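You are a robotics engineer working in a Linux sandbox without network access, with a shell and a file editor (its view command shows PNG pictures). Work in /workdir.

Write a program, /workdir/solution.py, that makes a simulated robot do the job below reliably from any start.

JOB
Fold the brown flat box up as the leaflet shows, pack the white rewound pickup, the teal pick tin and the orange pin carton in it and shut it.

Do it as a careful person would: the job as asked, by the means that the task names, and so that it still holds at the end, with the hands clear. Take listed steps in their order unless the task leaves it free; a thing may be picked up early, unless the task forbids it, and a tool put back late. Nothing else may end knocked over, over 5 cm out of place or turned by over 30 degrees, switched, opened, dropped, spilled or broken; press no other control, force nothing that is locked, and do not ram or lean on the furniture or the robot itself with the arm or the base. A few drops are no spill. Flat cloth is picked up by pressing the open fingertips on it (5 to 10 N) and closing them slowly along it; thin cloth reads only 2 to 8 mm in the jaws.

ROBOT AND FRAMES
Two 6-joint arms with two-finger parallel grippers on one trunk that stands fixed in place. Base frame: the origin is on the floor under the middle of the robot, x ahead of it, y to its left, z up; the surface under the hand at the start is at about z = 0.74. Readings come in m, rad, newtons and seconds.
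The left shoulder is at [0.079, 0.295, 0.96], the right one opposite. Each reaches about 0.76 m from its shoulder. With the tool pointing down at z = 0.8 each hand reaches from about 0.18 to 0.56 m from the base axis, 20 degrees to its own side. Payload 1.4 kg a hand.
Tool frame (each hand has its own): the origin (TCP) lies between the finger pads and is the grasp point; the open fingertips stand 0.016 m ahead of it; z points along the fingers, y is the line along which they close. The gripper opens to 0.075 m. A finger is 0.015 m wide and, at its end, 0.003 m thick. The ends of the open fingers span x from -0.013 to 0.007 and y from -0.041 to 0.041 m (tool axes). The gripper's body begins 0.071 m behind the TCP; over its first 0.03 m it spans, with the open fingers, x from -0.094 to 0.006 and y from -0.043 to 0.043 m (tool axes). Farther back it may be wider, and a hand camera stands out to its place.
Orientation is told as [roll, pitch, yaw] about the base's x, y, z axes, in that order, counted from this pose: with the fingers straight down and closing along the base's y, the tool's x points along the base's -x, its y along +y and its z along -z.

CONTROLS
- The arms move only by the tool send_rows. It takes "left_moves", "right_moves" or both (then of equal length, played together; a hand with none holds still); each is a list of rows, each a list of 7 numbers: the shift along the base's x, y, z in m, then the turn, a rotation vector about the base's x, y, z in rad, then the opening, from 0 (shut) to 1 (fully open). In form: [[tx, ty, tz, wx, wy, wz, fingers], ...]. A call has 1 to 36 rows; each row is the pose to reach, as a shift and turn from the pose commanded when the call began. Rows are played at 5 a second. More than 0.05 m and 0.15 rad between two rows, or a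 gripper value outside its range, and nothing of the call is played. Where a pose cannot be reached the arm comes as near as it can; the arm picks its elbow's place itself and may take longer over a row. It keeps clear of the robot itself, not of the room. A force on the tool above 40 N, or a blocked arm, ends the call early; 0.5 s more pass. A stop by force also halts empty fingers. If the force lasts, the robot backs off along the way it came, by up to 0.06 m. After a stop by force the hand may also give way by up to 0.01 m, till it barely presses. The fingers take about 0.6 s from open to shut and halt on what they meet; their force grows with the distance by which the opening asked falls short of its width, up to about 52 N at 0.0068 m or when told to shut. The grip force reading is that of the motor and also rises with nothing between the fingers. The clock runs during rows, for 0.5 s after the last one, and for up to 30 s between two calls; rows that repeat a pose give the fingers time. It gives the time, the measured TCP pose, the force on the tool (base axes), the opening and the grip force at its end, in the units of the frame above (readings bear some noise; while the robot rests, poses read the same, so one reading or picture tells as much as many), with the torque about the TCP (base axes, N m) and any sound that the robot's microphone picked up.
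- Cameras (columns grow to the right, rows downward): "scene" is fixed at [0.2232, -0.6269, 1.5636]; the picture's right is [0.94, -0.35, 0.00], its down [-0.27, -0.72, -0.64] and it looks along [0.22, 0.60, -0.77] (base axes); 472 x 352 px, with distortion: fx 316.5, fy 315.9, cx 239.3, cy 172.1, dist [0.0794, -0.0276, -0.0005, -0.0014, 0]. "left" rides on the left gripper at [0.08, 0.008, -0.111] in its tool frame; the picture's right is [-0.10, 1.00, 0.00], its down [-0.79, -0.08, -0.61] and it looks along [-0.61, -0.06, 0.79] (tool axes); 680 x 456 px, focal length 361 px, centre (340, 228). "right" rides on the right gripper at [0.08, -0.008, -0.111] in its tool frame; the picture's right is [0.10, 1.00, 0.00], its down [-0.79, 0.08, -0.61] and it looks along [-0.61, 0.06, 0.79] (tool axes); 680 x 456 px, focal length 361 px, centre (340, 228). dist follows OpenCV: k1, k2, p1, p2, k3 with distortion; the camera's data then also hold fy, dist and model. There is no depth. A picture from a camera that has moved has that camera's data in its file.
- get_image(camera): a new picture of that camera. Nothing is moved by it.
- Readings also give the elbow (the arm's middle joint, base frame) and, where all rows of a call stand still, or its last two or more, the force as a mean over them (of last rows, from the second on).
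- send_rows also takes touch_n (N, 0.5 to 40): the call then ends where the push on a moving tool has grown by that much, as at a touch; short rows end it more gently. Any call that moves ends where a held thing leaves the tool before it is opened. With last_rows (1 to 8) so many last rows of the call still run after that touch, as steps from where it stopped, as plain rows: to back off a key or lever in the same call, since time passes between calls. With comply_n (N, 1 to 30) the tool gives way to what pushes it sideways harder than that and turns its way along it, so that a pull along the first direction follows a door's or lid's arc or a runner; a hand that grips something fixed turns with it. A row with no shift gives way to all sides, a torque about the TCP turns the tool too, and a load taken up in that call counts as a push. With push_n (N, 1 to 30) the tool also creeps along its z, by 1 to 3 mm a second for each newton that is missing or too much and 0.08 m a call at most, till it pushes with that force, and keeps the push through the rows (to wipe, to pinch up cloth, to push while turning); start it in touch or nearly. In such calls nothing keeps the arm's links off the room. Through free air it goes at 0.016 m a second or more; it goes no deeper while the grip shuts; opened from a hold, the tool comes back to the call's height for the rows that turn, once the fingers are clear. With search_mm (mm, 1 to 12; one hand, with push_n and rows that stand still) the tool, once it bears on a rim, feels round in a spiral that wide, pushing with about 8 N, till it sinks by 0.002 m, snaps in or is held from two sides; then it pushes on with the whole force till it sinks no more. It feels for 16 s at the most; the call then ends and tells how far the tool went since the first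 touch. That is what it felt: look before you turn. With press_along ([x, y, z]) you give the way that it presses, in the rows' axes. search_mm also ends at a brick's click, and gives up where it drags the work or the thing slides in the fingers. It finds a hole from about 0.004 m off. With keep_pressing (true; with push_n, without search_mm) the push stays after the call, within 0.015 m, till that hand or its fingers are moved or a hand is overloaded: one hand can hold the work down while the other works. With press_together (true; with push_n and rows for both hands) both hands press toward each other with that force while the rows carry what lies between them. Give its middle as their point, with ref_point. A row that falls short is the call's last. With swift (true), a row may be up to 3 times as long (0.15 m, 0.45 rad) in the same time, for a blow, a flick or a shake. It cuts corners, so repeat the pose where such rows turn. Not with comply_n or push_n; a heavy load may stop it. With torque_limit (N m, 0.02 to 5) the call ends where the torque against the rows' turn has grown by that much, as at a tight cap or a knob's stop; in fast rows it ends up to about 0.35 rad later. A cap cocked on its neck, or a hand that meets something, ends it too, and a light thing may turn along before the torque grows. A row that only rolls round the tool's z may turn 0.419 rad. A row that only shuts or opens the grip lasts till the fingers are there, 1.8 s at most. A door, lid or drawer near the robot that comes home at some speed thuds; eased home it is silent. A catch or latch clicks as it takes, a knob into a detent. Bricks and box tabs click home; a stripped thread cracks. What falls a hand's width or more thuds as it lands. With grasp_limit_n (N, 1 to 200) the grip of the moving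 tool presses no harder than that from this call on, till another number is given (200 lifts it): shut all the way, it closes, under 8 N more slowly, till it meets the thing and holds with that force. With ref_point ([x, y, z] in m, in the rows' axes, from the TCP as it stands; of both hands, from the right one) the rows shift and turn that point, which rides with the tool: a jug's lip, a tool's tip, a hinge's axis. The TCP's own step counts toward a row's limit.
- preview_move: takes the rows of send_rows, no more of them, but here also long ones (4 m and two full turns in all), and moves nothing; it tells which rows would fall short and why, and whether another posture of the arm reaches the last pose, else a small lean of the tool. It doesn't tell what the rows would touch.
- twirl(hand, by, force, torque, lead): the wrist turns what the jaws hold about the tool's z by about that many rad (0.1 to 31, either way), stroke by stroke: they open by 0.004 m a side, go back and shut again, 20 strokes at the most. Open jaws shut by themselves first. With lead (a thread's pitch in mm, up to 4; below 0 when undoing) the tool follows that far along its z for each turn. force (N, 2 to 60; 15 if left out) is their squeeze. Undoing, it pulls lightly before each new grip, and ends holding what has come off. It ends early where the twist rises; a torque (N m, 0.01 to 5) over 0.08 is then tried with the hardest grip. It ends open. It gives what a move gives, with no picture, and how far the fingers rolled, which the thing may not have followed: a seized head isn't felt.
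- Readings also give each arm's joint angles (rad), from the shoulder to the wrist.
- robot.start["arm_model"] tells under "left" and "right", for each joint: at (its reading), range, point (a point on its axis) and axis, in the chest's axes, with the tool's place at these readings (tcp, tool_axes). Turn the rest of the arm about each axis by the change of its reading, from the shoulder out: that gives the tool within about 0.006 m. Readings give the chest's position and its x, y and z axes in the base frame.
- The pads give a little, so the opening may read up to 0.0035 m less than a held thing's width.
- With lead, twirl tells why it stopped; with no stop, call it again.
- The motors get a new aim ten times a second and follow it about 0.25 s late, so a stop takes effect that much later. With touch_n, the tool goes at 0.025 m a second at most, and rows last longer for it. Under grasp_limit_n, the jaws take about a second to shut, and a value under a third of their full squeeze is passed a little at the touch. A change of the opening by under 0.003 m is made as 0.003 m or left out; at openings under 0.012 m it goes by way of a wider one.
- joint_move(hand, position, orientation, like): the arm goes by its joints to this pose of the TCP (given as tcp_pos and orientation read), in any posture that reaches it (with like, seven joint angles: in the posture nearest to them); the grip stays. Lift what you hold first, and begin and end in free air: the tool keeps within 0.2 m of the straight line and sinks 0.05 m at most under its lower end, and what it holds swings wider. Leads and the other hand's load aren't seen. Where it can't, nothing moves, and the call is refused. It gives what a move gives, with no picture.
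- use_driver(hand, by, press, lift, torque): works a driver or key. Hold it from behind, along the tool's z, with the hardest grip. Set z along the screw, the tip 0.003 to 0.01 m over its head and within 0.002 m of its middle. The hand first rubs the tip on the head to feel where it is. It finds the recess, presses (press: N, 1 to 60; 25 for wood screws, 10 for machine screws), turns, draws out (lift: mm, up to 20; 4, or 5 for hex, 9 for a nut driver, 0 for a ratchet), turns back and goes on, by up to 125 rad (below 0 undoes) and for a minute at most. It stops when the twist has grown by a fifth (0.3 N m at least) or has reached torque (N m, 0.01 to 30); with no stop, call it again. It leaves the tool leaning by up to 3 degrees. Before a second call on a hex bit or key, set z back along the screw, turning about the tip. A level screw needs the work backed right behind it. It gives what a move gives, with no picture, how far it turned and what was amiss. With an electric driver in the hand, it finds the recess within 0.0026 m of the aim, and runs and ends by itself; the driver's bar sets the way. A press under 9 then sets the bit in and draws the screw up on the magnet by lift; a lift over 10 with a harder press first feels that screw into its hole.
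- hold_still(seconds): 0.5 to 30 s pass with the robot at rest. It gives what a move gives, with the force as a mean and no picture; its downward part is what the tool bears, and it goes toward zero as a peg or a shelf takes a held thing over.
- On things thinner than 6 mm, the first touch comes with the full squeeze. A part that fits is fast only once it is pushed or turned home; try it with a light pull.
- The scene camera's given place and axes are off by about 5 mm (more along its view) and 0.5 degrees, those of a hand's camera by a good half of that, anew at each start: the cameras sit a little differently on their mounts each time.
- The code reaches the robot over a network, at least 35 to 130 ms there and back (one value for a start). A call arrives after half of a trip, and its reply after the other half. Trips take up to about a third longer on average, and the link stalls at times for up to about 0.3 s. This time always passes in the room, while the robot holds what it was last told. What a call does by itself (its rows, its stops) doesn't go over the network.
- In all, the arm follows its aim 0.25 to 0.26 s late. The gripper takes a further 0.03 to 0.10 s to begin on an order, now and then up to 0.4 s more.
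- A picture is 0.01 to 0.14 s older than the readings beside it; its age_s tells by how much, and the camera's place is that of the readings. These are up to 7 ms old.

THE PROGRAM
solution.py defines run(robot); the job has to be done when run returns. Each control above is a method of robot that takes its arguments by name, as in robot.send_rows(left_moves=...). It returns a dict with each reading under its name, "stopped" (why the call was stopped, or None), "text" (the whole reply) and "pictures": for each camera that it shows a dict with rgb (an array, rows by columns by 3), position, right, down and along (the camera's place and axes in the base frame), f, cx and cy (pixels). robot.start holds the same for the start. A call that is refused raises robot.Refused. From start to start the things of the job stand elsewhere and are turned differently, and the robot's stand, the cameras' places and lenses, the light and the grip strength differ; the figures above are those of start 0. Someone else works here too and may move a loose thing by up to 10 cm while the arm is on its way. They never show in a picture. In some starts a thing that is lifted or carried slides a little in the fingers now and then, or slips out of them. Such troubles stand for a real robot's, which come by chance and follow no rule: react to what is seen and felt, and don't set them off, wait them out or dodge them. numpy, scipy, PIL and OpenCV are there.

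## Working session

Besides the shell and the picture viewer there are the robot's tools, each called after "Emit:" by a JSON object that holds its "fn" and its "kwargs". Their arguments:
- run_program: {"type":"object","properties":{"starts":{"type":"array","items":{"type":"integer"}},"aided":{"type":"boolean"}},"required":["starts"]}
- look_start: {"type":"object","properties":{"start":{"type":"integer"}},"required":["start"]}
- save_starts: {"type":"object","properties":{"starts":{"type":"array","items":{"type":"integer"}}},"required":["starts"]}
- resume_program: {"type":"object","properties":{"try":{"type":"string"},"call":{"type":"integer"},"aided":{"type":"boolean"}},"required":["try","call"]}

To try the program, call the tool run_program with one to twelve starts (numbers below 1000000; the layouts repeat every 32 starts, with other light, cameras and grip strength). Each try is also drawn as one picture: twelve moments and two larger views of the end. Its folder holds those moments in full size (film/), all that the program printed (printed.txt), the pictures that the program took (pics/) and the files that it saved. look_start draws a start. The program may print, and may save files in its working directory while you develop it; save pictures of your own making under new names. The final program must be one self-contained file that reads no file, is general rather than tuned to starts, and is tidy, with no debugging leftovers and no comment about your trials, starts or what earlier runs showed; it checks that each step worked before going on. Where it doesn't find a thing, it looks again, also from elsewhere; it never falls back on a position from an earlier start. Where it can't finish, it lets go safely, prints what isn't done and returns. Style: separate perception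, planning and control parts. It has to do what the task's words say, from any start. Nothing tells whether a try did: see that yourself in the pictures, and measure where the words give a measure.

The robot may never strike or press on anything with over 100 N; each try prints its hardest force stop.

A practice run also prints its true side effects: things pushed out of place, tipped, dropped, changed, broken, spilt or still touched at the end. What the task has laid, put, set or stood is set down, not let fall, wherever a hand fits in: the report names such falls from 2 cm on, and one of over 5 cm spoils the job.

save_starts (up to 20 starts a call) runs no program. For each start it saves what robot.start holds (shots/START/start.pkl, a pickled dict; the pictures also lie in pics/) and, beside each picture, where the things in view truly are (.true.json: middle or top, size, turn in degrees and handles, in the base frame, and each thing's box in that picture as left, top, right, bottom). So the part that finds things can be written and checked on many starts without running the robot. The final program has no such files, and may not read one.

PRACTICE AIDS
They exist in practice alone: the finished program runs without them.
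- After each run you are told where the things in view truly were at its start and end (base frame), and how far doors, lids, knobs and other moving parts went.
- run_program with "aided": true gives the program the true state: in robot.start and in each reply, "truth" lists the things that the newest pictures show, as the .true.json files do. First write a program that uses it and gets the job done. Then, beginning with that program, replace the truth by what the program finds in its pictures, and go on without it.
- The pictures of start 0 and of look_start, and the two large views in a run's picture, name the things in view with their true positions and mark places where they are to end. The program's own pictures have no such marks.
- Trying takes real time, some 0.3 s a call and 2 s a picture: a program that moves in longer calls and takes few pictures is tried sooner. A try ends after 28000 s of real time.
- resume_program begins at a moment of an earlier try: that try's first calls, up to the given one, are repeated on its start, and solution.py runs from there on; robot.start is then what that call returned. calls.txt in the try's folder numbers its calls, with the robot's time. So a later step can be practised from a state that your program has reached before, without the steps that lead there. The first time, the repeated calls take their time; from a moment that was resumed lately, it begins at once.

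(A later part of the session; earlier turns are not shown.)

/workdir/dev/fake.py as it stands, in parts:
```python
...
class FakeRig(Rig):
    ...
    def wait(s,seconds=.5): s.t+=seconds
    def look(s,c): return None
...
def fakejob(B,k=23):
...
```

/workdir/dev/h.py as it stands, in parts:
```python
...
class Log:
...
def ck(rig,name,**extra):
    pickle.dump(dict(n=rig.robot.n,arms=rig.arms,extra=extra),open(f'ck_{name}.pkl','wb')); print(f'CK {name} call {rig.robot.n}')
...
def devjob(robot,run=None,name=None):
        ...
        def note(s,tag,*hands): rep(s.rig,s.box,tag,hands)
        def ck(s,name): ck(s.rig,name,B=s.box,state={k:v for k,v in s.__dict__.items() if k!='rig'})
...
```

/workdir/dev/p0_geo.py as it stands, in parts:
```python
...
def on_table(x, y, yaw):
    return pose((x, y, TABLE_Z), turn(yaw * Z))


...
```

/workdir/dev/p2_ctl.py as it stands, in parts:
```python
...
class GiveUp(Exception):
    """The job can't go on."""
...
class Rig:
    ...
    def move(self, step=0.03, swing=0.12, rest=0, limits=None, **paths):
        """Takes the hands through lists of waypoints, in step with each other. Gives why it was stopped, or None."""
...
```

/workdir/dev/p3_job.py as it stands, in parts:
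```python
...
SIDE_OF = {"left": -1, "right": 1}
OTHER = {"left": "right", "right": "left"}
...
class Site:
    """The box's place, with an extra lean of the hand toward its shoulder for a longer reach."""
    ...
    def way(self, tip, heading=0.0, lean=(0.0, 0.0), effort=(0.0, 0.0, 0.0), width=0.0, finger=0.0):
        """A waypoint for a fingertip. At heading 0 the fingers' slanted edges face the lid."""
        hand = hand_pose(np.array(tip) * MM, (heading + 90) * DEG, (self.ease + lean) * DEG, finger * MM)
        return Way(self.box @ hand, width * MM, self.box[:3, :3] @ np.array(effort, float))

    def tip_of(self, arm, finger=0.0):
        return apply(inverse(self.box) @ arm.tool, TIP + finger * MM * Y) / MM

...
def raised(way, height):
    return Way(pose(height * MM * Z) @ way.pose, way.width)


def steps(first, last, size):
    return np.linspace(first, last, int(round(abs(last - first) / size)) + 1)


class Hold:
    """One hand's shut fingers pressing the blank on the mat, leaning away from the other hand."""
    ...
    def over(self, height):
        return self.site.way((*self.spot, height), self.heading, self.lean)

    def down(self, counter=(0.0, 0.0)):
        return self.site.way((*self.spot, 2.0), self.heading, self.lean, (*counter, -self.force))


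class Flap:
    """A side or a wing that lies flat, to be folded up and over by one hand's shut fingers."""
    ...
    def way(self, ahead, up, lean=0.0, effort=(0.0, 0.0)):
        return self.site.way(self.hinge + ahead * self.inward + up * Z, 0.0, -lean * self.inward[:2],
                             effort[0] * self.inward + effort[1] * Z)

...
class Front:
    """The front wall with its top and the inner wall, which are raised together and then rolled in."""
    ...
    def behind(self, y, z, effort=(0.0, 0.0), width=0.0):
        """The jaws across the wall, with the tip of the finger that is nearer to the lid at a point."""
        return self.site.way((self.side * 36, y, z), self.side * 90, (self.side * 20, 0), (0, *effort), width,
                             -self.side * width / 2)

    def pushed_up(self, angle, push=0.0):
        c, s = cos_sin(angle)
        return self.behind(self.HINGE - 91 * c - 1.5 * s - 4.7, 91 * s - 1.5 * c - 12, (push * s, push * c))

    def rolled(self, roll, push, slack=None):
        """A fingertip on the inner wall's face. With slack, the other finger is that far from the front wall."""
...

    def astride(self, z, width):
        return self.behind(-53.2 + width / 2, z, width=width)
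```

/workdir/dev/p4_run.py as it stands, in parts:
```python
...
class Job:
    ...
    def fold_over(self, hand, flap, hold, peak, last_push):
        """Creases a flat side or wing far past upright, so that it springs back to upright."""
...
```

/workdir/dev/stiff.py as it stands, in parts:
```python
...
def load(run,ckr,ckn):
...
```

```bash
cd /workdir/dev; cat p1_vis.py; cat mont.py zoom.py; ls ../runs/037_start23 ../runs/037_start23/film ../runs/037_start23/pics; tail -30 ../runs/037_start23/printed.txt
```

```text
from p0_geo import *  # DEV
# ============================================================================
# Perception
# ============================================================================


class Shot:
    """A picture with its camera's pose in the base frame."""

    def __init__(self, picture, hand=None, joints=None):
        self.hand, self.joints = hand, joints
        axes = np.array([picture["right"], picture["down"], picture["along"]], float).T
        self.told = pose(picture["position"], Rotation.from_matrix(axes).as_matrix())
        self.camera = self.told
        self.focal = np.array([picture["f"], picture.get("fy", picture["f"])])
        self.centre = np.array([picture["cx"], picture["cy"]]) - 0.5
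        self.distortion = picture.get("dist")
        self.rgb = cv2.GaussianBlur(np.asarray(picture["rgb"], np.float32), (0, 0), 0.7)
        self.light = self.rgb.mean(-1)
        logs = np.log(self.rgb + 4)
        self.warmth = logs[..., 0] - logs[..., 2]
        self.green = logs[..., 1] - (logs[..., 0] + logs[..., 2]) / 2

    def pixels(self, points):
        """Pixels of points given in the camera's frame."""
        flat = points[..., :2] / np.maximum(points[..., 2:], 0.01)
        if self.distortion is not None:
            k1, k2, p1, p2, k3 = self.distortion
            a, b = np.clip(flat[..., 0], -1.1, 1.1), np.clip(flat[..., 1], -1.1, 1.1)
            r2 = a * a + b * b
            gain = 1 + k1 * r2 + k2 * r2 ** 2 + k3 * r2 ** 3
            flat = np.stack([a * gain + 2 * p1 * a * b + p2 * (r2 + 2 * a * a),
                             b * gain + p1 * (r2 + 2 * b * b) + 2 * p2 * a * b], -1)
        return flat * self.focal + self.centre

    def project(self, points):
        return self.pixels(apply(inverse(self.camera), points))

    def inside(self, pixels, border=1):
        height, width = self.light.shape
        return ((pixels[..., 0] >= border) & (pixels[..., 0] <= width - 1 - border)
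                & (pixels[..., 1] >= border) & (pixels[..., 1] <= height - 1 - border))

    def card_evidence(self):
        """+1 where the picture shows card, -1 where it shows something else, 0 where the robot may hide it."""
        card = (self.warmth > 0.3) & (self.warmth < 0.95) & (self.green > 0.0) & (self.green < 0.25)
        return np.where(self.light < 55, 0.0, np.where(card, 1.0, -1.0)).astype(np.float32)


def sample(image, pixels):
    return map_coordinates(image, [pixels[..., 1], pixels[..., 0]], order=1, cval=0.0)


def blank_template(cell, size):
    """The flat blank as +1 with a rim of -1, seen from above."""
    mask = np.zeros((size, size), np.uint8)
    for panel in PANELS.values():
        cv2.fillPoly(mask, [np.round((panel.outline / cell + size // 2) * 16).astype(np.int32)], 1, shift=4)
    width = 2 * int(round(0.016 / cell)) + 1
    kernel = cv2.getStructuringElement(cv2.MORPH_ELLIPSE, (width, width))
    rim = cv2.dilate(mask, kernel) - mask
    core = cv2.erode(mask, kernel)
    return mask - 0.6 * core.astype(np.float32) - rim


def search_blank(shots, centre, reach, yaws, cell=0.004):
    """The flat blank's pose by a template search on the table's plane, and the share of it that agrees."""
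    size = 2 * int(0.28 / cell) + 1
    steps = np.arange(-int(reach / cell) - size // 2, int(reach / cell) + size // 2 + 1) * cell
    xs, ys = np.meshgrid(centre[0] + steps, centre[1] + steps)
    ground = np.stack([xs, ys, np.full_like(xs, TABLE_Z + CARD)], -1)
    evidence = sum(sample(shot.card_evidence(), shot.project(ground)) for shot in shots)
    evidence = np.clip(evidence, -1, 1).astype(np.float32)
    template = blank_template(cell, size).astype(np.float32)
    best = (-np.inf, None)
    for yaw in yaws:
        warp = cv2.getRotationMatrix2D((size // 2, size // 2), -yaw / DEG, 1.0)
        scores = cv2.matchTemplate(evidence, cv2.warpAffine(template, warp, (size, size)), cv2.TM_CCORR)
        row, column = np.unravel_index(scores.argmax(), scores.shape)
        if scores[row, column] > best[0]:
            place = row + size // 2, column + size // 2
            best = (scores[row, column], on_table(xs[place], ys[place], yaw))
    return best[1], best[0] / np.abs(template).sum()


def rim_points(step=4 * MM):
    """Points along every panel's rim: the panel, the point and the outward direction."""
    names, points, normals = [], [], []
    loops = [(name, panel.outline, 1) for name, panel in PANELS.items()] + [("floor", slot, -1) for slot in SLOTS]
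    for name, loop, way in loops:
        ends = np.roll(loop, -1, 0)
        way *= np.sign(np.sum(loop[:, 0] * ends[:, 1] - loop[:, 1] * ends[:, 0]))
        for a, b in zip(loop, ends):
            length = np.linalg.norm(b - a)
            count = int((length - 4 * MM) / step)
            along = (b - a) / length
            for distance in 2 * MM + (np.arange(count) + 0.5) / max(count, 1) * (length - 4 * MM):
                names.append(name)
                points.append([*(a + distance * along), CARD / 2])
                normals.append([way * along[1], -way * along[0], 0])
    return np.array(names), np.array(points), np.array(normals)


RIM_NAMES, RIM_POINTS, RIM_NORMALS = rim_points()


def fold_points(frames, names, points):
    result = np.empty_like(points)
    for name in set(names):
        chosen = names == name
        result[chosen] = apply(frames[name], points[chosen])
    return result


def draw_box(shot, view, frames):
    """The box's silhouette, where view is the box's pose in the camera's frame."""
    mask = np.zeros(shot.light.shape, np.uint8)

    def corners(name, loop, height):
        points = apply(view @ frames[name], np.c_[loop, np.full(len(loop), height)])
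        return np.round(np.clip(shot.pixels(points), -4000, 4000) * 16).astype(np.int32)

    for name, panel in PANELS.items():
        low, high = corners(name, panel.outline, 0.0), corners(name, panel.outline, CARD)
        for face in (low, high):
            cv2.fillPoly(mask, [face], 1, shift=4)
        for i in range(len(low)):
            cv2.fillConvexPoly(mask, np.array([low[i - 1], low[i], high[i], high[i - 1]]), 1, shift=4)
        if name == "floor":
            for slot in SLOTS:
                cv2.fillPoly(mask, [corners(name, slot, CARD)], 0, shift=4)
    return mask


class Matches:
    """Where a picture shows the card's border near the silhouette of the box as believed."""

    def __init__(self, shot, view, angles, span, skip=()):
        frames = panel_frames(angles)

        def pixels(points):
            return shot.pixels(apply(view, fold_points(frames, RIM_NAMES, points)))

        middle = pixels(RIM_POINTS)
        along = unit(pixels(RIM_POINTS + 1e-4 * np.cross(Z, RIM_NORMALS)) - middle + 1e-9)
        normal = np.c_[along[:, 1], -along[:, 0]]
        normal *= np.sign(np.sum(normal * (pixels(RIM_POINTS + 1e-4 * RIM_NORMALS) - middle), 1))[:, None]
        face = np.sign(np.sum(normal * (pixels(RIM_POINTS + 1e-4 * Z) - middle), 1))
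        points = RIM_POINTS + face[:, None] * Z * CARD / 2
        here = pixels(points)
        steps = np.arange(-span - 3, span + 3.01, 0.5)
        lines = here[:, None] + normal[:, None] * steps[:, None]
        depth = apply(view, fold_points(frames, RIM_NAMES, points))[:, 2]
        free = sample(draw_box(shot, view, frames).astype(np.float32), here + 2.5 * normal) < 0.1
        usable = free & shot.inside(lines).all(1) & (depth > 0.04) & ~np.isin(RIM_NAMES, skip)

        warmth, light = sample(shot.warmth, lines), sample(shot.light, lines)
        drop = warmth[:, :-6] - warmth[:, 6:]
        lit = np.minimum(light[:, :-6], light[:, 6:]) > 42
        weight = np.exp(-0.5 * (steps[3:-3] / (1.2 * span)) ** 2)
        index = np.clip((drop * lit * weight).argmax(1), 1, drop.shape[1] - 2)
        rows = np.arange(len(index))
        found = usable & lit[rows, index] & (drop[rows, index] > 0.15) & (warmth[rows, index] < 1.1)
        tint = sample(shot.rgb[..., 0] - shot.rgb[..., 2], lines)
        window = np.clip(index[:, None] + 3 + np.arange(-4, 5), 0, len(steps) - 1)
        fall = np.maximum(-np.diff(np.take_along_axis(tint, window, 1), axis=1), 0) ** 2 + 1e-9
        offset = steps[index + 3] + (fall @ (np.arange(-3.5, 4) * 0.5)) / fall.sum(1)

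        self.shot = shot
        self.expected = RIM_NAMES[usable & (light[:, len(steps) // 2] > 42)]
        self.names, self.points, self.normal = RIM_NAMES[found], points[found], normal[found]
        self.target = (here + normal * offset[:, None])[found]

    def errors(self, view, angles):
        points = fold_points(panel_frames(angles), self.names, self.points)
        return np.sum((self.shot.pixels(apply(view, points)) - self.target) * self.normal, 1)


def nudged(frame, change):
    """A frame turned and shifted in its own axes."""
    return frame @ pose(change[3:6], turn(change[:3]))


class BoxFit:
    """The box's pose and fold angles, fitted to its silhouette in one picture.

    spread holds the uncertainty of the turn and the shift in the box's axes; loose maps the folds that
    may have moved to their uncertainty.
    """

    def __init__(self, shot, box, angles, spread, loose=None, spans=(14, 9, 6, 4, 3), skip=()):
        loose = loose or {}
        scale = np.r_[spread, list(loose.values())]
        view = inverse(shot.camera) @ box

        def state(x):
            change = x * scale
            bent = {name: angles.get(name, 0.0) + step for name, step in zip(loose, change[6:])}
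            return nudged(view, change), {**angles, **bent}

        x = np.zeros(len(scale))
        for span in spans:
            matches = Matches(shot, *state(x), span, skip)
            soft = span / 6

            def residuals(x):
                errors = matches.errors(*state(x)) / soft
                return np.r_[np.sign(errors) * np.sqrt(np.log1p(errors ** 2)) * 0.7, x]

            solution = least_squares(residuals, x, max_nfev=15)
            x = solution.x
        self.shot = shot
        self.view, self.angles = state(x)
        self.box = shot.camera @ self.view
        self.information = (solution.jac.T @ solution.jac / np.outer(scale, scale))[:6, :6]
        self.agreeing = matches.names[np.abs(matches.errors(self.view, self.angles)) < 1.2]
        self.expected = matches.expected
        self.count = len(self.agreeing)
        self.share = self.count / max(len(self.expected), 1)


import cv2,glob,numpy as np,sys
# usage: mont.py out cols scale files...
out,cols,sc=sys.argv[1],int(sys.argv[2]),float(sys.argv[3])
ims=[]
for f in sys.argv[4:]:
    im=cv2.imread(f)
    if 'left' in f.split('/')[-1] or 'right' in f.split('/')[-1]: im=im[::-1,::-1]
    im=cv2.resize(im,(int(680*sc),int(456*sc)),interpolation=cv2.INTER_AREA if sc<1 else cv2.INTER_CUBIC)
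    cv2.putText(im,f.split('/')[-1][:-4],(3,14),0,0.5,(0,255,255),1); ims.append(im)
while len(ims)%cols: ims.append(ims[0]*0)
cv2.imwrite(out,np.vstack([np.hstack(ims[i:i+cols]) for i in range(0,len(ims),cols)]))
import cv2,sys,numpy as np
# zoom.py out cols files : crop round fingertips
ims=[]
for f in sys.argv[3:]:
    im=cv2.imread(f)[::-1,::-1][225:305,280:400]; im=cv2.resize(im,None,fx=3,fy=3,interpolation=cv2.INTER_CUBIC); cv2.putText(im,f.split('/')[-1][:-4],(3,14),0,0.5,(0,255,255),1); ims.append(im)
c=int(sys.argv[2])
while len(ims)%c: ims.append(ims[0]*0)
cv2.imwrite(sys.argv[1],np.vstack([np.hstack(ims[i:i+c]) for i in range(0,len(ims),c)]))
../runs/037_start23:
calls.txt
ck_ears.pkl
ck_front.pkl
ck_lifted.pkl
ck_sides.pkl
film
film.png
log.pkl
pics
printed.txt
solution.py

../runs/037_start23/film:
00_31s.png
01_44s.png
02_57s.png
03_78s.png
04_90s.png
05_107s.png
06_125s.png
07_142s.png
08_160s.png
09_193s.png
10_217s.png
11_232s.png

../runs/037_start23/pics:
105_right.json
105_right.png
107_right.json
107_right.png
110_right.json
110_right.png
113_right.json
113_right.png
[28] folded: LS=92 lfe=-40 lbe=-40 box[388, -19, 741] -92 t0 |l tip[-121.9, 0.2, 76.7] P[0.5, 0.3, -1.9] w0
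[31] push: LS=92 lfe=-40 lbe=-40 box[388, -19, 741] -92 t0 |r tip[135.2, -1.6, -1.3] P[-12.5, 0.4, -7.1] w0
[32] caught: LS=92 RS=39 lfe=-40 lbe=-40 box[388, -19, 741] -92 t0 |r tip[126.5, -1.2, 26.3] P[-12.4, 0.4, -5.0] w0
[33] turned: LS=92 RS=126 lfe=-40 lbe=-40 box[388, -19, 741] -92 t0 |r tip[75.8, -0.6, 30.3] P[-1.7, 0.0, -1.4] w0
[34] peak: LS=92 RS=149 lfe=-40 rfe=-33 lbe=-40 rbe=-33 box[388, -19, 741] -92 t0 |r tip[65.3, -1.7, 17.0] P[-5.5, 0.3, -16.6] w0
[35] held: LS=92 RS=160 lfe=-40 rfe=-77 lbe=-40 rbe=-77 box[388, -19, 741] -92 t0 |r tip[62.2, -0.7, 12.2] P[-3.1, 0.5, -9.8] w0
[37] folded: LS=92 RS=92 lfe=-40 rfe=-41 lbe=-40 rbe=-42 box[388, -20, 742] -92 t0 |r tip[121.2, -0.6, 75.6] P[0.9, 0.1, 1.7] w0
CK sides call 37
[40] front first: LS=92 RS=93 rfe=58 lbe=-40 box[388, -20, 742] -92 t1 |r tip[67.8, -78.4, 14.5] P[-2.5, 1.7, -3.0] w0
[43] front second: RS=88 rfe=150 lbe=-40 rbe=-42 box[388, -20, 742] -92 t0 |r tip[75.0, -21.1, 14.3] P[0.5, 0.1, 1.1] w0
[47] back: LS=92 RS=89 lfe=-40 rfe=86 lbe=-40 rbe=146 box[389, -21, 741] -92 t0 |r tip[71.4, 25.4, 12.2] P[0.2, -0.4, 1.4] w0
[51] ears: LS=92 RS=92 lfe=-40 rfe=86 lbe=-40 rbe=83 box[389, -21, 741] -92 t0 |r tip[112.6, 0.7, 76.6] P[1.3, -0.0, 2.7] w0
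[54] front first: LS=92 RS=92 lfe=57 rbe=83 box[389, -21, 742] -92 t0 |l tip[-68.7, -77.7, 13.0] P[0.3, 0.4, 1.8] w0
[57] front second: LS=86 lfe=149 lbe=-40 rbe=83 box[389, -21, 742] -92 t0 |l tip[-75.3, -22.0, 14.6] P[-0.5, 0.7, -0.7] w0
[61] back: LS=90 RS=92 lfe=86 rfe=86 lbe=149 rbe=83 box[389, -20, 741] -92 t0 |l tip[-72.2, 25.8, 13.4] P[-0.4, -0.6, 0.8] w0
[65] ears: LS=92 RS=92 lfe=86 rfe=86 lbe=85 rbe=83 box[389, -19, 741] -92 t0 |l tip[-112.8, -0.8, 78.7] P[-0.4, 0.1, 0.8] w0
CK ears call 65
[68] push: LS=92 RS=92 lfe=86 rfe=86 lbe=85 rbe=83 box[389, -19, 741] -92 t0 |r tip[88.8, -138.4, -0.3] P[-9.3, -0.1, -9.0] w0
[69] caught: LS=90 RS=90 lfe=89 rfe=89 lbe=85 rbe=83 FW=83 top=7 IW=5 box[388, -19, 741] -92 t0 |r tip[88.0, -56.0, 87.1] P[-10.6, 2.0, -2.7] w0
[72] lifted: LS=90 RS=90 lfe=86 rfe=87 lbe=85 rbe=83 FW=45 top=1 IW=1 box[388, -20, 741] -92 t0 |r tip[110.2, -65.1, 85.1] P[0.2, 0.3, 0.7] w0
CK lifted call 72
[74] up: LS=89 RS=90 lfe=89 rfe=89 lbe=85 rbe=83 FW=86 top=5 IW=4 box[388, -20, 741] -92 t0 |r tip[36.8, -61.8, 80.1] P[-0.8, 1.3, -0.7] w0
[75] roll 50.0: LS=89 RS=90 lfe=90 rfe=90 lbe=85 rbe=83 FW=91 top=39 IW=13 box[388, -20, 741] -92 t0 |r tip[36.7, -27.5, 71.3] P[-0.4, 2.6, -3.5] w0
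[77] roll 100.0: LS=89 RS=90 lfe=90 rfe=90 lbe=85 rbe=83 FW=91 top=91 IW=11 box[388, -20, 741] -92 t0 |r tip[37.4, -39.1, 37.3] P[0.8, -1.1, -1.0] w48
[79] holder off: LS=90 RS=90 lfe=90 rfe=90 lbe=85 rbe=83 FW=90 top=93 IW=10 box[388, -20, 741] -92 t0 |r tip[37.6, -39.2, 36.9] P[1.2, -1.3, -0.0] w48
[80] roll 130.0: LS=90 RS=90 lfe=90 rfe=90 lbe=85 rbe=83 FW=91 top=99 IW=30 box[388, -20, 741] -92 t0 |r tip[37.1, -42.6, 22.0] P[0.5, -0.1, -2.9] w37
[82] roll 170.0: LS=90 RS=90 lfe=90 rfe=90 lbe=85 rbe=83 FW=90 top=86 IW=75 box[390, -20, 741] -92 t0 |r tip[37.1, -50.2, 18.2] P[-3.0, 1.6, -11.5] w17
[84] squeezed: LS=90 RS=90 lfe=90 rfe=90 lbe=85 rbe=83 FW=90 top=81 IW=83 box[390, -20, 741] -92 t0 |r tip[36.2, -51.7, 18.4] P[-2.4, 0.6, -8.4] w16
[85] front: LS=90 RS=90 lfe=89 rfe=89 lbe=85 rbe=83 FW=86 top=78 IW=63 BW=1 box[378, -21, 789] -92 t12 |r tip[35.4, -51.9, 80.3] P[-0.1, -0.3, -0.1] w30
CK front call 85
```

View /workdir/start0/pics/000_scene.png

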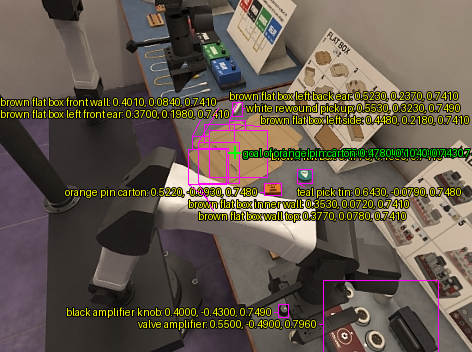

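```bash
cd /workdir; python dev/mont.py tmp/m.png 2 0.8 runs/037_start23/pics/1*_right.png; python - <<'E'
import pickle
L=pickle.load(open('/workdir/runs/037_start23/log.pkl','rb'))
for n,k,o in L[-3:]:
    print(n); print(o['text'][:1200]); 
for t in L[-2][2]['truth']: 
    if 'box' in t['name'] and t['name'].endswith(('box','wall','top')): print(t)
E
```

```text
get_image
taken
send_rows
time: 230.6
left_tcp_pos: [0.4323, 0.1083, 0.8394]
left_orientation: [-0.389, -0.26, -0.499]
left_force: [-0.3, 0.2, -0.6]
left_mean force: [-0.22, -0.07, -0.69]
left_wrist_torque: [-0.04, -0.01, 0.01]
left_width: 0.0
left_gripper_force: 39.5
left_joint angles: [0.328, 0.658, 0.0, 1.548, 0.749, 1.143, -0.183]
left_elbow: [0.232, 0.2419, 1.169]
right_tcp_pos: [0.3374, -0.0564, 0.7748]
right_orientation: [0.0, -0.377, 1.593]
right_force: [-3.6, -4.6, 18.1]
right_mean force: [-1.8, -3.0, 17.72]
right_wrist_torque: [0.05, -0.29, 0.08]
right_width: 0.0159
right_gripper_force: 28.0
right_joint angles: [0.677, 0.529, 0.0, 2.023, 0.354, 1.274, -0.881]
right_elbow: [0.1789, -0.2041, 1.1881]
right joints allow a turn about the tool's z of: [3.142, -1.047]
chest position: [-0.0001, 0.0001, 0.96]
chest axes: [[1.0, 0.0, 0.0003], [0.0, 1.0, 0.0001], [-0.0003, -0.0001, 1.0]]
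send_rows
time: 232.4
left_tcp_pos: [0.4324, 0.1083, 0.8394]
left_orientation: [-0.389, -0.26, -0.499]
left_force: [-0.3, 0.4, -0.5]
left_wrist_torque: [0.0, 0.03, -0.01]
left_width: 0.0
left_gripper_force: 39.3
left_joint angles: [0.328, 0.658, 0.0, 1.548, 0.749, 1.143, -0.183]
left_elbow: [0.232, 0.2419, 1.169]
right_tcp_pos: [0.3372, -0.0557, 0.8367]
right_orientation: [0.003, -0.38, 1.592]
right_force: [-0.2, 0.5, -3.4]
right_wrist_torque: [-0.01, -0.05, -0.04]
right_width: 0.03
right_gripper_force: 2.6
right_joint angles: [0.677, 0.389, 0.0, 1.939, 0.578, 1.269, -0.88]
right_elbow: [0.1539, -0.2248, 1.204]
right joints allow a turn about the tool's z of: [3.142, -1.047]
chest position: [0.0001, 0.0001, 0.96]
chest axes: [[1.0, 0.0, 0.0], [0.0, 1.0, 0.0], [0.0, 0.0, 1.0]]
{'name': 'brown flat box', 'centre': [0.39, -0.02, 0.741], 'size': [0.193, 0.113, 0.003], 'yaw': -92.0, 'tilt': 0, 'foot_top_z': [0.74, 0.743]}
{'name': 'brown flat box wall top', 'centre': [0.337, -0.018, 0.785], 'moves': 'turns', 'axis': [0.04, 1.0, 0.0], 'pivot': [0.333, -0.018, 0.784], 'now': 81.2, 'shut_open': [90.0, 0.0]}
{'name': 'brown flat box inner wall', 'centre': [0.346, -0.018, 0.765], 'handles': [[0.35, -0.018, 0.753]], 'moves': 'turns', 'axis': [0.04, 1.0, 0.0], 'pivot': [0.34, -0.018, 0.785], 'now': 83.1, 'shut_open': [90.0, 0.0]}
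{'name': 'brown flat box front wall', 'centre': [0.333, -0.018, 0.763], 'moves': 'turns', 'axis': [0.04, 1.0, 0.0], 'pivot': [0.334, -0.018, 0.741], 'now': 89.7, 'shut_open': [90.0, 0.0]}
{'name': 'brown flat box back wall', 'centre': [0.468, -0.023, 0.742], 'moves': 'turns', 'axis': [-0.04, -1.0, 0.0], 'pivot': [0.447, -0.022, 0.741], 'now': 0.2, 'shut_open': [90.0, 0.0]}
```

View /workdir/tmp/m.png

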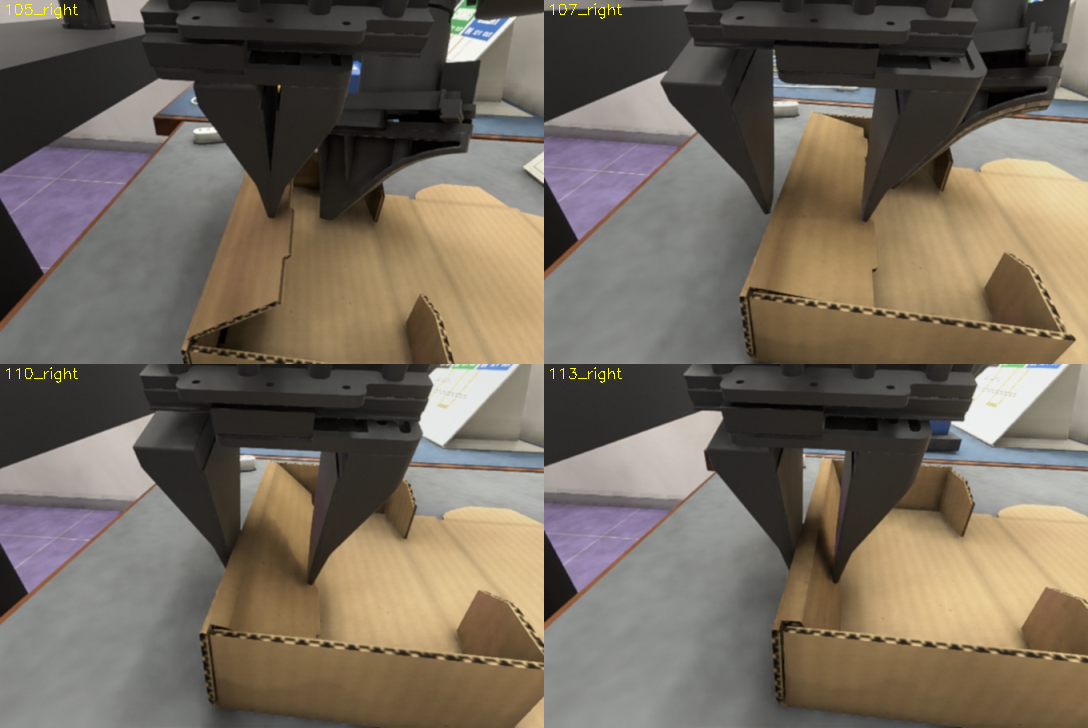

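```bash
cd /workdir; cat > solution.py <<'E'
import sys; sys.path.insert(0,'/workdir/dev')
from h import *
from p3_job import *
@main
def run(robot):
    j=devjob(robot,'037_start23','lifted'); hand='right'
    rig, site, side = j.rig, Site(j.box), SIDE_OF[hand]
    front, hold = Front(site, hand), Hold(site, OTHER[hand], (-side * 40, 16), 18, -side * 32, 25)
    start = front.pushed_up(33)
    rig.move(**{hand: [site.way((side * 120, -135, 95), side * 30, (side * 15, 0)), raised(start, 50), start], hold.hand: [hold.over(12), hold.down()]})
    rig.move(**{hand: [front.pushed_up(angle, np.interp(angle, [40, 75], [0, 2.5])) for angle in steps(40, 88, 8)]+
        [front.rolled(a,5) for a in steps(10,50,10)]+[front.rolled(a,6,6) for a in steps(60,100,10)]})
    rig.move(**{hold.hand: [hold.over(2), hold.over(15), site.way((-side * 60, 30, 55), hold.heading, hold.lean), site.way((-side * 130, 40, 80), hold.heading, hold.lean)]})
    rig.move(**{hand:[front.rolled(a,7,2) for a in steps(110,130,10)]}); j.note('130',hand); j.ck('r130')
    for a in (140,150,160):
        rig.move(**{hand:[front.rolled(a,2,-2)]}); j.note(f'{a}',hand)
    z=site.tip_of(rig.arms[hand])[2]
    rig.move(**{hand: [front.astride(z, 14)]}, rest=3); j.note('14',hand)
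    rig.move(**{hand: [front.astride(z, 0)]}, rest=5); j.note('0',hand); print(rig.reply['text'][-600:])
    rig.wait(1); j.note('w',hand); j.ck('sq')
    rig.move(**{hand: [front.astride(z, 40)]}, rest=3); j.note('open',hand)
E
```

```text
(no output)
```

Emit:
{"fn": "resume_program", "kwargs": {"try": "037_start23", "call": 72, "aided": true}}

```text
start 23: the program ran to its end; ended at 237 s after 11 calls; force stops 0; side effects: flat box inner is still touched; picture: runs/038_start23/film.png
truly, at the start (base frame, m): brown flat box middle [0.388, -0.02, 0.741], turned -92.0 degrees; white rewound pickup middle [0.276, 0.185, 0.749], turned 19.0 degrees; brown flat box inside top [0.39, -0.02, 0.743], turned -92.0 degrees; teal pick tin middle [0.32, -0.238, 0.748], turned 25.0 degrees; orange pin carton middle [0.537, -0.254, 0.748], turned -43.0 degrees; brown flat box left front ear middle [0.311, 0.1, 0.741], turned to -0.0 degrees (shut 90.0, open 0.0); brown flat box inner wall middle [0.261, -0.016, 0.741], turned to -0.0 degrees (shut 90.0, open 0.0); brown flat box wall top middle [0.285, -0.017, 0.741], turned to -0.0 degrees (shut 90.0, open 0.0); brown flat box front wall middle [0.31, -0.018, 0.741], turned to -0.0 degrees (shut 90.0, open 0.0); brown flat box left side middle [0.392, 0.098, 0.741], turned to 0.0 degrees (shut 90.0, open 0.0); brown flat box right front ear middle [0.304, -0.136, 0.741], turned to -0.0 degrees (shut 90.0, open 0.0); brown flat box right side middle [0.384, -0.138, 0.741], turned to 0.0 degrees (shut 90.0, open 0.0); brown flat box left back ear middle [0.469, 0.095, 0.741], turned to 0.0 degrees (shut 90.0, open 0.0); brown flat box back wall middle [0.466, -0.023, 0.741], turned to -0.0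 degrees (shut 90.0, open 0.0); brown flat box right back ear middle [0.462, -0.14, 0.741], turned to 0.0 degrees (shut 90.0, open 0.0); small valve middle [0.358, -0.379, 0.778], turned -90.0 degrees
truly, at the end (base frame, m): brown flat box middle [0.389, -0.018, 0.741], turned -92.0 degrees; white rewound pickup middle [0.276, 0.185, 0.749], turned 19.0 degrees; brown flat box inside top [0.391, -0.018, 0.743], turned -92.0 degrees; teal pick tin middle [0.32, -0.238, 0.748], turned 25.0 degrees; orange pin carton middle [0.537, -0.254, 0.748], turned -43.0 degrees; brown flat box right front ear middle [0.333, -0.085, 0.763], turned to 89.3 degrees (shut 90.0, open 0.0); brown flat box inner wall middle [0.349, -0.016, 0.77], turned to 77.0 degrees (shut 90.0, open 0.0); brown flat box wall top middle [0.333, -0.016, 0.786], turned to 69.6 degrees (shut 90.0, open 0.0); brown flat box front wall middle [0.331, -0.016, 0.763], turned to 85.9 degrees (shut 90.0, open 0.0); brown flat box right side middle [0.385, -0.114, 0.763], turned to 90.1 degrees (shut 90.0, open 0.0); brown flat box left side middle [0.393, 0.078, 0.763], turned to 90.0 degrees (shut 90.0, open 0.0); brown flat box left back ear middle [0.447, 0.052, 0.763], turned to 84.7 degrees (shut 90.0, open 0.0); brown flat box right back ear middle [0.443, -0.092, 0.763], turned to 82.8 degrees (shut 90.0, open 0.0); brown flat box left front ear middle [0.338, 0.053, 0.763], turned to 89.3 degrees (shut 90.0, open 0.0); brown flat box back wall middle [0.467, -0.021, 0.741], turned to -0.0 degrees (shut 90.0, open 0.0); brown flat box left lid wing middle [0.547, 0.083, 0.742], turned to 0.3 degrees (shut 90.0, open 0.0)
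truly, parts that move: brown flat box left front ear turns from 90 (shut) to 0 (open) degrees: -0 at the start, -75.2 to 149.2 on the way, 89.3 at the end; brown flat box inner wall turns from 90 (shut) to 0 (open) degrees: -0 at the start, -0 to 108.8 on the way, 77 at the end; brown flat box wall top turns from 90 (shut) to 0 (open) degrees: -0 at the start, -0 to 98.4 on the way, 69.6 at the end; brown flat box front wall turns from 90 (shut) to 0 (open) degrees: -0 at the start, -0.4 to 90.6 on the way, 85.9 at the end; brown flat box left side turns from 90 (shut) to 0 (open) degrees: 0 at the start, 0 to 159.7 on the way, 90 at the end; brown flat box right front ear turns from 90 (shut) to 0 (open) degrees: -0 at the start, -76.6 to 150.4 on the way, 89.3 at the end; brown flat box right side turns from 90 (shut) to 0 (open) degrees: 0 at the start, 0 to 160.1 on the way, 90.1 at the end; brown flat box left back ear turns from 90 (shut) to 0 (open) degrees: 0 at the start, -75.2 to 149.1 on the way, 84.7 at the end
[76] 130: LS=90 RS=90 lfe=90 rfe=90 lbe=85 rbe=83 FW=91 top=98 IW=30 box[386, -20, 741] -93 t0 |r tip[37.4, -43.9, 22.3] P[0.1, 0.5, -4.1] w37
CK r130 call 76
[77] 140: LS=90 RS=90 lfe=90 rfe=90 lbe=85 rbe=83 FW=91 top=98 IW=44 box[388, -20, 741] -92 t0 |r tip[37.2, -46.5, 20.7] P[-1.0, 1.3, -4.4] w28
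[78] 150: LS=90 RS=90 lfe=90 rfe=90 lbe=85 rbe=83 FW=91 top=98 IW=54 box[389, -19, 741] -92 t0 |r tip[36.3, -47.8, 18.0] P[-1.1, 1.3, -5.2] w23
[79] 160: LS=90 RS=90 lfe=90 rfe=90 lbe=85 rbe=83 FW=90 top=97 IW=58 box[389, -19, 741] -92 t0 |r tip[35.6, -49.1, 17.3] P[-1.4, 1.5, -7.2] w21
[80] 14: LS=90 RS=90 lfe=90 rfe=90 lbe=85 rbe=83 FW=89 top=85 IW=78 box[390, -19, 741] -92 t0 |r tip[35.1, -50.9, 18.5] P[-0.6, -0.2, -1.7] w17
[81] 0: LS=90 RS=90 lfe=90 rfe=90 lbe=85 rbe=83 FW=90 top=71 IW=109 BW=-1 box[393, -18, 743] -92 t1 |r tip[34.6, -51.6, 18.6] P[-0.4, -0.5, -1.2] w8
gles: [0.328, 0.658, 0.0, 1.55, 0.747, 1.147, -0.18]
left_elbow: [0.232, 0.2411, 1.169]
right_tcp_pos: [0.3375, -0.0548, 0.775]
right_orientation: [-0.002, -0.38, 1.592]
right_force: [-1.4, -1.8, 2.3]
right_mean force: [-1.55, -0.88, 4.23]
right_wrist_torque: [0.02, -0.04, -0.03]
right_width: 0.0085
right_gripper_force: 54.8
right_joint angles: [0.679, 0.529, 0.0, 2.023, 0.349, 1.274, -0.876]
right_elbow: [0.179, -0.2039, 1.188]
right joints allow a turn about the tool's z of: [3.142, -1.047]
chest position: [0.0001, 0.0001, 0.96]
chest axes: [[1.0, 0.0, 0.0], [0.0, 1.0, 0.0], [0.0, 0.0, 1.0]]
[82] w: LS=90 RS=90 lfe=90 rfe=90 lbe=85 rbe=83 FW=90 top=71 IW=109 BW=-1 box[393, -18, 743] -92 t1 |r tip[34.6, -51.6, 18.6] P[-0.4, -0.5, -1.2] w8
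CK sq call 82
[83] open: LS=90 RS=90 lfe=89 rfe=89 lbe=85 rbe=83 FW=86 top=70 IW=77 box[389, -18, 741] -92 t0 |r tip[34.8, -51.1, 18.6] P[-0.4, -0.5, -1.2] w40
```

```bash
cd /workdir; cat > solution.py <<'E'
import sys; sys.path.insert(0,'/workdir/dev')
from h import *
from p3_job import *
@main
def run(robot):
    j=devjob(robot,'038_start23','sq'); hand='right'
    rig, site, side = j.rig, Site(j.box), SIDE_OF[hand]
    front = Front(site, hand); arm=rig.arms[hand]
    z=site.tip_of(arm)[2]
    def w(f): return front.behind(-53.2,z,(0,-f))
    for f in (10,20):
        rig.move(**{hand:[w(f)]},rest=2); j.note(f'down{f} g{rig.reply["right_gripper_force"]}',hand)
    for g in (30,20,14,10):
        rig.move(**{hand:[w(20)]},rest=4,limits={'grasp_limit_n':g}); j.note(f'g{g} {rig.reply["right_gripper_force"]}',hand)
    rig.look(hand)
    z=site.tip_of(arm)[2]
    rig.move(**{hand: [w(0),front.astride(z, 30)]}, rest=3); j.note('open',hand)
    rig.look(hand)
E
```

```text
(no output)
```

Emit:
{"fn": "resume_program", "kwargs": {"try": "038_start23", "call": 82, "aided": true}}

```text
start 23: the program ran to its end; ended at 247 s after 9 calls; force stops 0; side effects: none; picture: runs/039_start23/film.png
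truly, at the start (base frame, m): brown flat box middle [0.388, -0.02, 0.741], turned -92.0 degrees; white rewound pickup middle [0.276, 0.185, 0.749], turned 19.0 degrees; brown flat box inside top [0.39, -0.02, 0.743], turned -92.0 degrees; teal pick tin middle [0.32, -0.238, 0.748], turned 25.0 degrees; orange pin carton middle [0.537, -0.254, 0.748], turned -43.0 degrees; brown flat box left front ear middle [0.311, 0.1, 0.741], turned to -0.0 degrees (shut 90.0, open 0.0); brown flat box inner wall middle [0.261, -0.016, 0.741], turned to -0.0 degrees (shut 90.0, open 0.0); brown flat box wall top middle [0.285, -0.017, 0.741], turned to -0.0 degrees (shut 90.0, open 0.0); brown flat box front wall middle [0.31, -0.018, 0.741], turned to -0.0 degrees (shut 90.0, open 0.0); brown flat box left side middle [0.392, 0.098, 0.741], turned to 0.0 degrees (shut 90.0, open 0.0); brown flat box right front ear middle [0.304, -0.136, 0.741], turned to -0.0 degrees (shut 90.0, open 0.0); brown flat box right side middle [0.384, -0.138, 0.741], turned to 0.0 degrees (shut 90.0, open 0.0); brown flat box left back ear middle [0.469, 0.095, 0.741], turned to 0.0 degrees (shut 90.0, open 0.0); brown flat box back wall middle [0.466, -0.023, 0.741], turned to -0.0 degrees (shut 90.0, open 0.0); brown flat box right back ear middle [0.462, -0.14, 0.741], turned to 0.0 degrees (shut 90.0, open 0.0); small valve middle [0.358, -0.379, 0.778], turned -90.0 degrees
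truly, at the end (base frame, m): brown flat box middle [0.393, -0.018, 0.742], turned -92.0 degrees; white rewound pickup middle [0.276, 0.185, 0.749], turned 19.0 degrees; brown flat box inside top [0.394, -0.018, 0.743], turned -92.0 degrees; teal pick tin middle [0.32, -0.238, 0.748], turned 25.0 degrees; orange pin carton middle [0.537, -0.254, 0.748], turned -43.0 degrees; brown flat box right front ear middle [0.337, -0.086, 0.763], turned to 89.6 degrees (shut 90.0, open 0.0); brown flat box front wall middle [0.336, -0.016, 0.763], turned to 89.4 degrees (shut 90.0, open 0.0); brown flat box inner wall middle [0.343, -0.017, 0.765], turned to 98.0 degrees (shut 90.0, open 0.0); brown flat box wall top middle [0.339, -0.016, 0.785], turned to 81.0 degrees (shut 90.0, open 0.0); brown flat box right side middle [0.389, -0.114, 0.764], turned to 90.2 degrees (shut 90.0, open 0.0); brown flat box left side middle [0.395, 0.078, 0.764], turned to 90.1 degrees (shut 90.0, open 0.0); brown flat box left back ear middle [0.45, 0.052, 0.764], turned to 84.7 degrees (shut 90.0, open 0.0); brown flat box left front ear middle [0.341, 0.053, 0.763], turned to 89.6 degrees (shut 90.0, open 0.0); brown flat box right back ear middle [0.446, -0.092, 0.764], turned to 82.8 degrees (shut 90.0, open 0.0); brown flat box back wall middle [0.471, -0.02, 0.742], turned to -0.4 degrees (shut 90.0, open 0.0); brown flat box left lid wing middle [0.55, 0.085, 0.742], turned to 0.3 degrees (shut 90.0, open 0.0)
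truly, parts that move: brown flat box left front ear turns from 90 (shut) to 0 (open) degrees: -0 at the start, -0 to 90 on the way, 89.6 at the end; brown flat box inner wall turns from 90 (shut) to 0 (open) degrees: -0 at the start, -0 to 108.8 on the way, 98 at the end; brown flat box wall top turns from 90 (shut) to 0 (open) degrees: -0 at the start, -0 to 98.4 on the way, 81 at the end; brown flat box front wall turns from 90 (shut) to 0 (open) degrees: -0 at the start, -0 to 90.6 on the way, 89.4 at the end; brown flat box left side turns from 90 (shut) to 0 (open) degrees: 0 at the start, 0 to 90.1 on the way, 90.1 at the end; brown flat box right front ear turns from 90 (shut) to 0 (open) degrees: -0 at the start, -0 to 90 on the way, 89.6 at the end; brown flat box right side turns from 90 (shut) to 0 (open) degrees: 0 at the start, 0 to 90.4 on the way, 90.2 at the end; brown flat box left back ear turns from 90 (shut) to 0 (open) degrees: 0 at the start, 0 to 85 on the way, 84.7 at the end
[83] down10 g55.1: LS=90 RS=90 lfe=90 rfe=90 lbe=85 rbe=83 FW=90 top=71 IW=109 BW=-1 box[393, -18, 743] -92 t1 |r tip[36.1, -52.3, 16.9] P[0.5, -0.8, -6.8] w8
[84] down20 g55.2: LS=90 RS=90 lfe=90 rfe=90 lbe=85 rbe=83 FW=90 top=72 IW=109 BW=-1 box[393, -18, 742] -92 t1 |r tip[39.6, -55.3, 13.5] P[1.1, -0.8, -12.7] w8
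[85] g30 31.2: LS=90 RS=90 lfe=90 rfe=90 lbe=85 rbe=83 FW=90 top=72 IW=108 BW=-1 box[393, -18, 743] -92 t1 |r tip[39.8, -55.3, 13.4] P[1.3, -0.9, -12.2] w9
[86] g20 20.1: LS=90 RS=90 lfe=90 rfe=90 lbe=85 rbe=83 FW=90 top=81 IW=100 BW=-1 box[393, -18, 742] -92 t1 |r tip[38.8, -55.5, 13.0] P[1.3, -1.0, -11.8] w9 ['heard: click, click']
[87] g14 12.8: LS=90 RS=90 lfe=90 rfe=90 lbe=85 rbe=83 FW=90 top=81 IW=99 BW=-1 box[393, -18, 742] -92 t1 |r tip[38.1, -53.7, 11.6] P[2.3, -1.5, -9.0] w9
[88] g10 12.7: LS=90 RS=90 lfe=90 rfe=90 lbe=85 rbe=83 FW=90 top=81 IW=99 BW=-1 box[393, -18, 742] -92 t1 |r tip[38.1, -53.6, 11.6] P[2.3, -1.5, -9.0] w9
[90] open: LS=90 RS=90 lfe=90 rfe=90 lbe=85 rbe=83 FW=89 top=81 IW=98 box[393, -18, 742] -92 t0 |r tip[36.4, -53.7, 11.1] P[0.7, -0.2, 1.8] w30
```

```bash
cd /workdir
python - <<'E'
import re
p='/workdir/dev/p4_run.py'; s=open(p).read()
i=s.index("        rig.move(**{hand: [front.pushed_up(angle, np.interp")
s=s[:i]+'''        rig.move(**{hand: [front.pushed_up(angle, np.interp(angle, [40, 75], [0, 2.5])) for angle in steps(40, 88, 8)]
                    + [front.rolled(roll, 5) for roll in steps(10, 50, 10)]
                    + [front.rolled(roll, 6, 6) for roll in steps(60, 100, 10)]})
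        self.note("rolled", hand)  # DEV
        rig.move(**{hold.hand: [hold.over(2), hold.over(15), site.way((-side * 60, 30, 55), hold.heading, hold.lean),
                                site.way((-side * 130, 40, 80), hold.heading, hold.lean)]})
        rig.move(**{hand: [front.rolled(roll, 7, 2) for roll in steps(110, 130, 10)]})
        self.latch_front(hand)

    def latch_front(self, hand):
        """The jaws squeeze the tabs over their slots, then ease off while pressing down so that the tabs drop in."""
        rig, site = self.rig, Site(self.box)
        front = Front(site, hand)
        rig.move(**{hand: [front.rolled(roll, 2, -2) for roll in steps(140, 160, 10)]})
        height, rig.heard = site.tip_of(rig.arms[hand])[2], []
        for _ in range(3):
            rig.move(**{hand: [front.astride(height, 14), front.astride(height, 0)]}, rest=4, limits={"grasp_limit_n": 200})
            for grip in (22, 15, 10):
                rig.move(**{hand: [front.astride(height, 0, 20)]}, rest=3, limits={"grasp_limit_n": grip})
                print(grip, rig.heard, rig.arms[hand].width)  # DEV
                if "".join(rig.heard).count("click") >= 2:
                    break
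            else:
                continue
            break
        else:
            raise GiveUp("the inner wall's tabs don't click in")
        self.note("latched", hand)  # DEV
        rig.move(**{hand: [front.astride(height, 0), front.astride(height, 34), front.astride(height, 34), front.astride(85, 34)]},
                 limits={"grasp_limit_n": 200})
        self.note("front", hand)  # DEV

    def crease_wing(self, hand):
        site, side = Site(self.box, (0, -22)), SIDE_OF[hand]
        self.fold_over(hand, Flap(site, side, (92, 163), 35.5, 150), Hold(site, OTHER[hand], (-side * 50, 150), 20),
                       166, 14)
'''
open(p,'w').write(s)
p='/workdir/dev/p3_job.py'; s=open(p).read()
s=s.replace('''    def astride(self, z, width):
        return self.behind(-53.2 + width / 2, z, width=width)''','''    def astride(self, z, width, down_force=0.0):
        return self.behind(-53.2 + width / 2, z, (0, -down_force), width)''')
open(p,'w').write(s)
p='/workdir/dev/h.py'; s=open(p).read()
s+='''
def truebox(robot):
    t=robot.truth['']; return on_table(t['centre'][0],t['centre'][1],t['yaw']*DEG)
'''
open(p,'w').write(s)
E
cat > tmp/f1.py <<'E'
import sys; sys.path.insert(0,'/workdir/dev')
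from fake import *
j=fakejob(on_table(.392,-.018,-92*DEG))
for f,h in ((j.crease_wing,'right'),(j.crease_wing,'left')):
    f(h); print(f.__name__,round(j.rig.t),j.lines); j.lines=[]
E
python tmp/f1.py
cat > solution.py <<'E'
import sys; sys.path.insert(0,'/workdir/dev')
from h import *
from p3_job import *
@main
def run(robot):
    j=devjob(robot,'038_start23','r130')
    j.latch_front('right'); j.box=truebox(robot); j.ck('front')
    for h in ('right','left'): j.crease_wing(h)
    j.ck('wings')
E
```

```text
crease_wing 29 []
crease_wing 55 []
```

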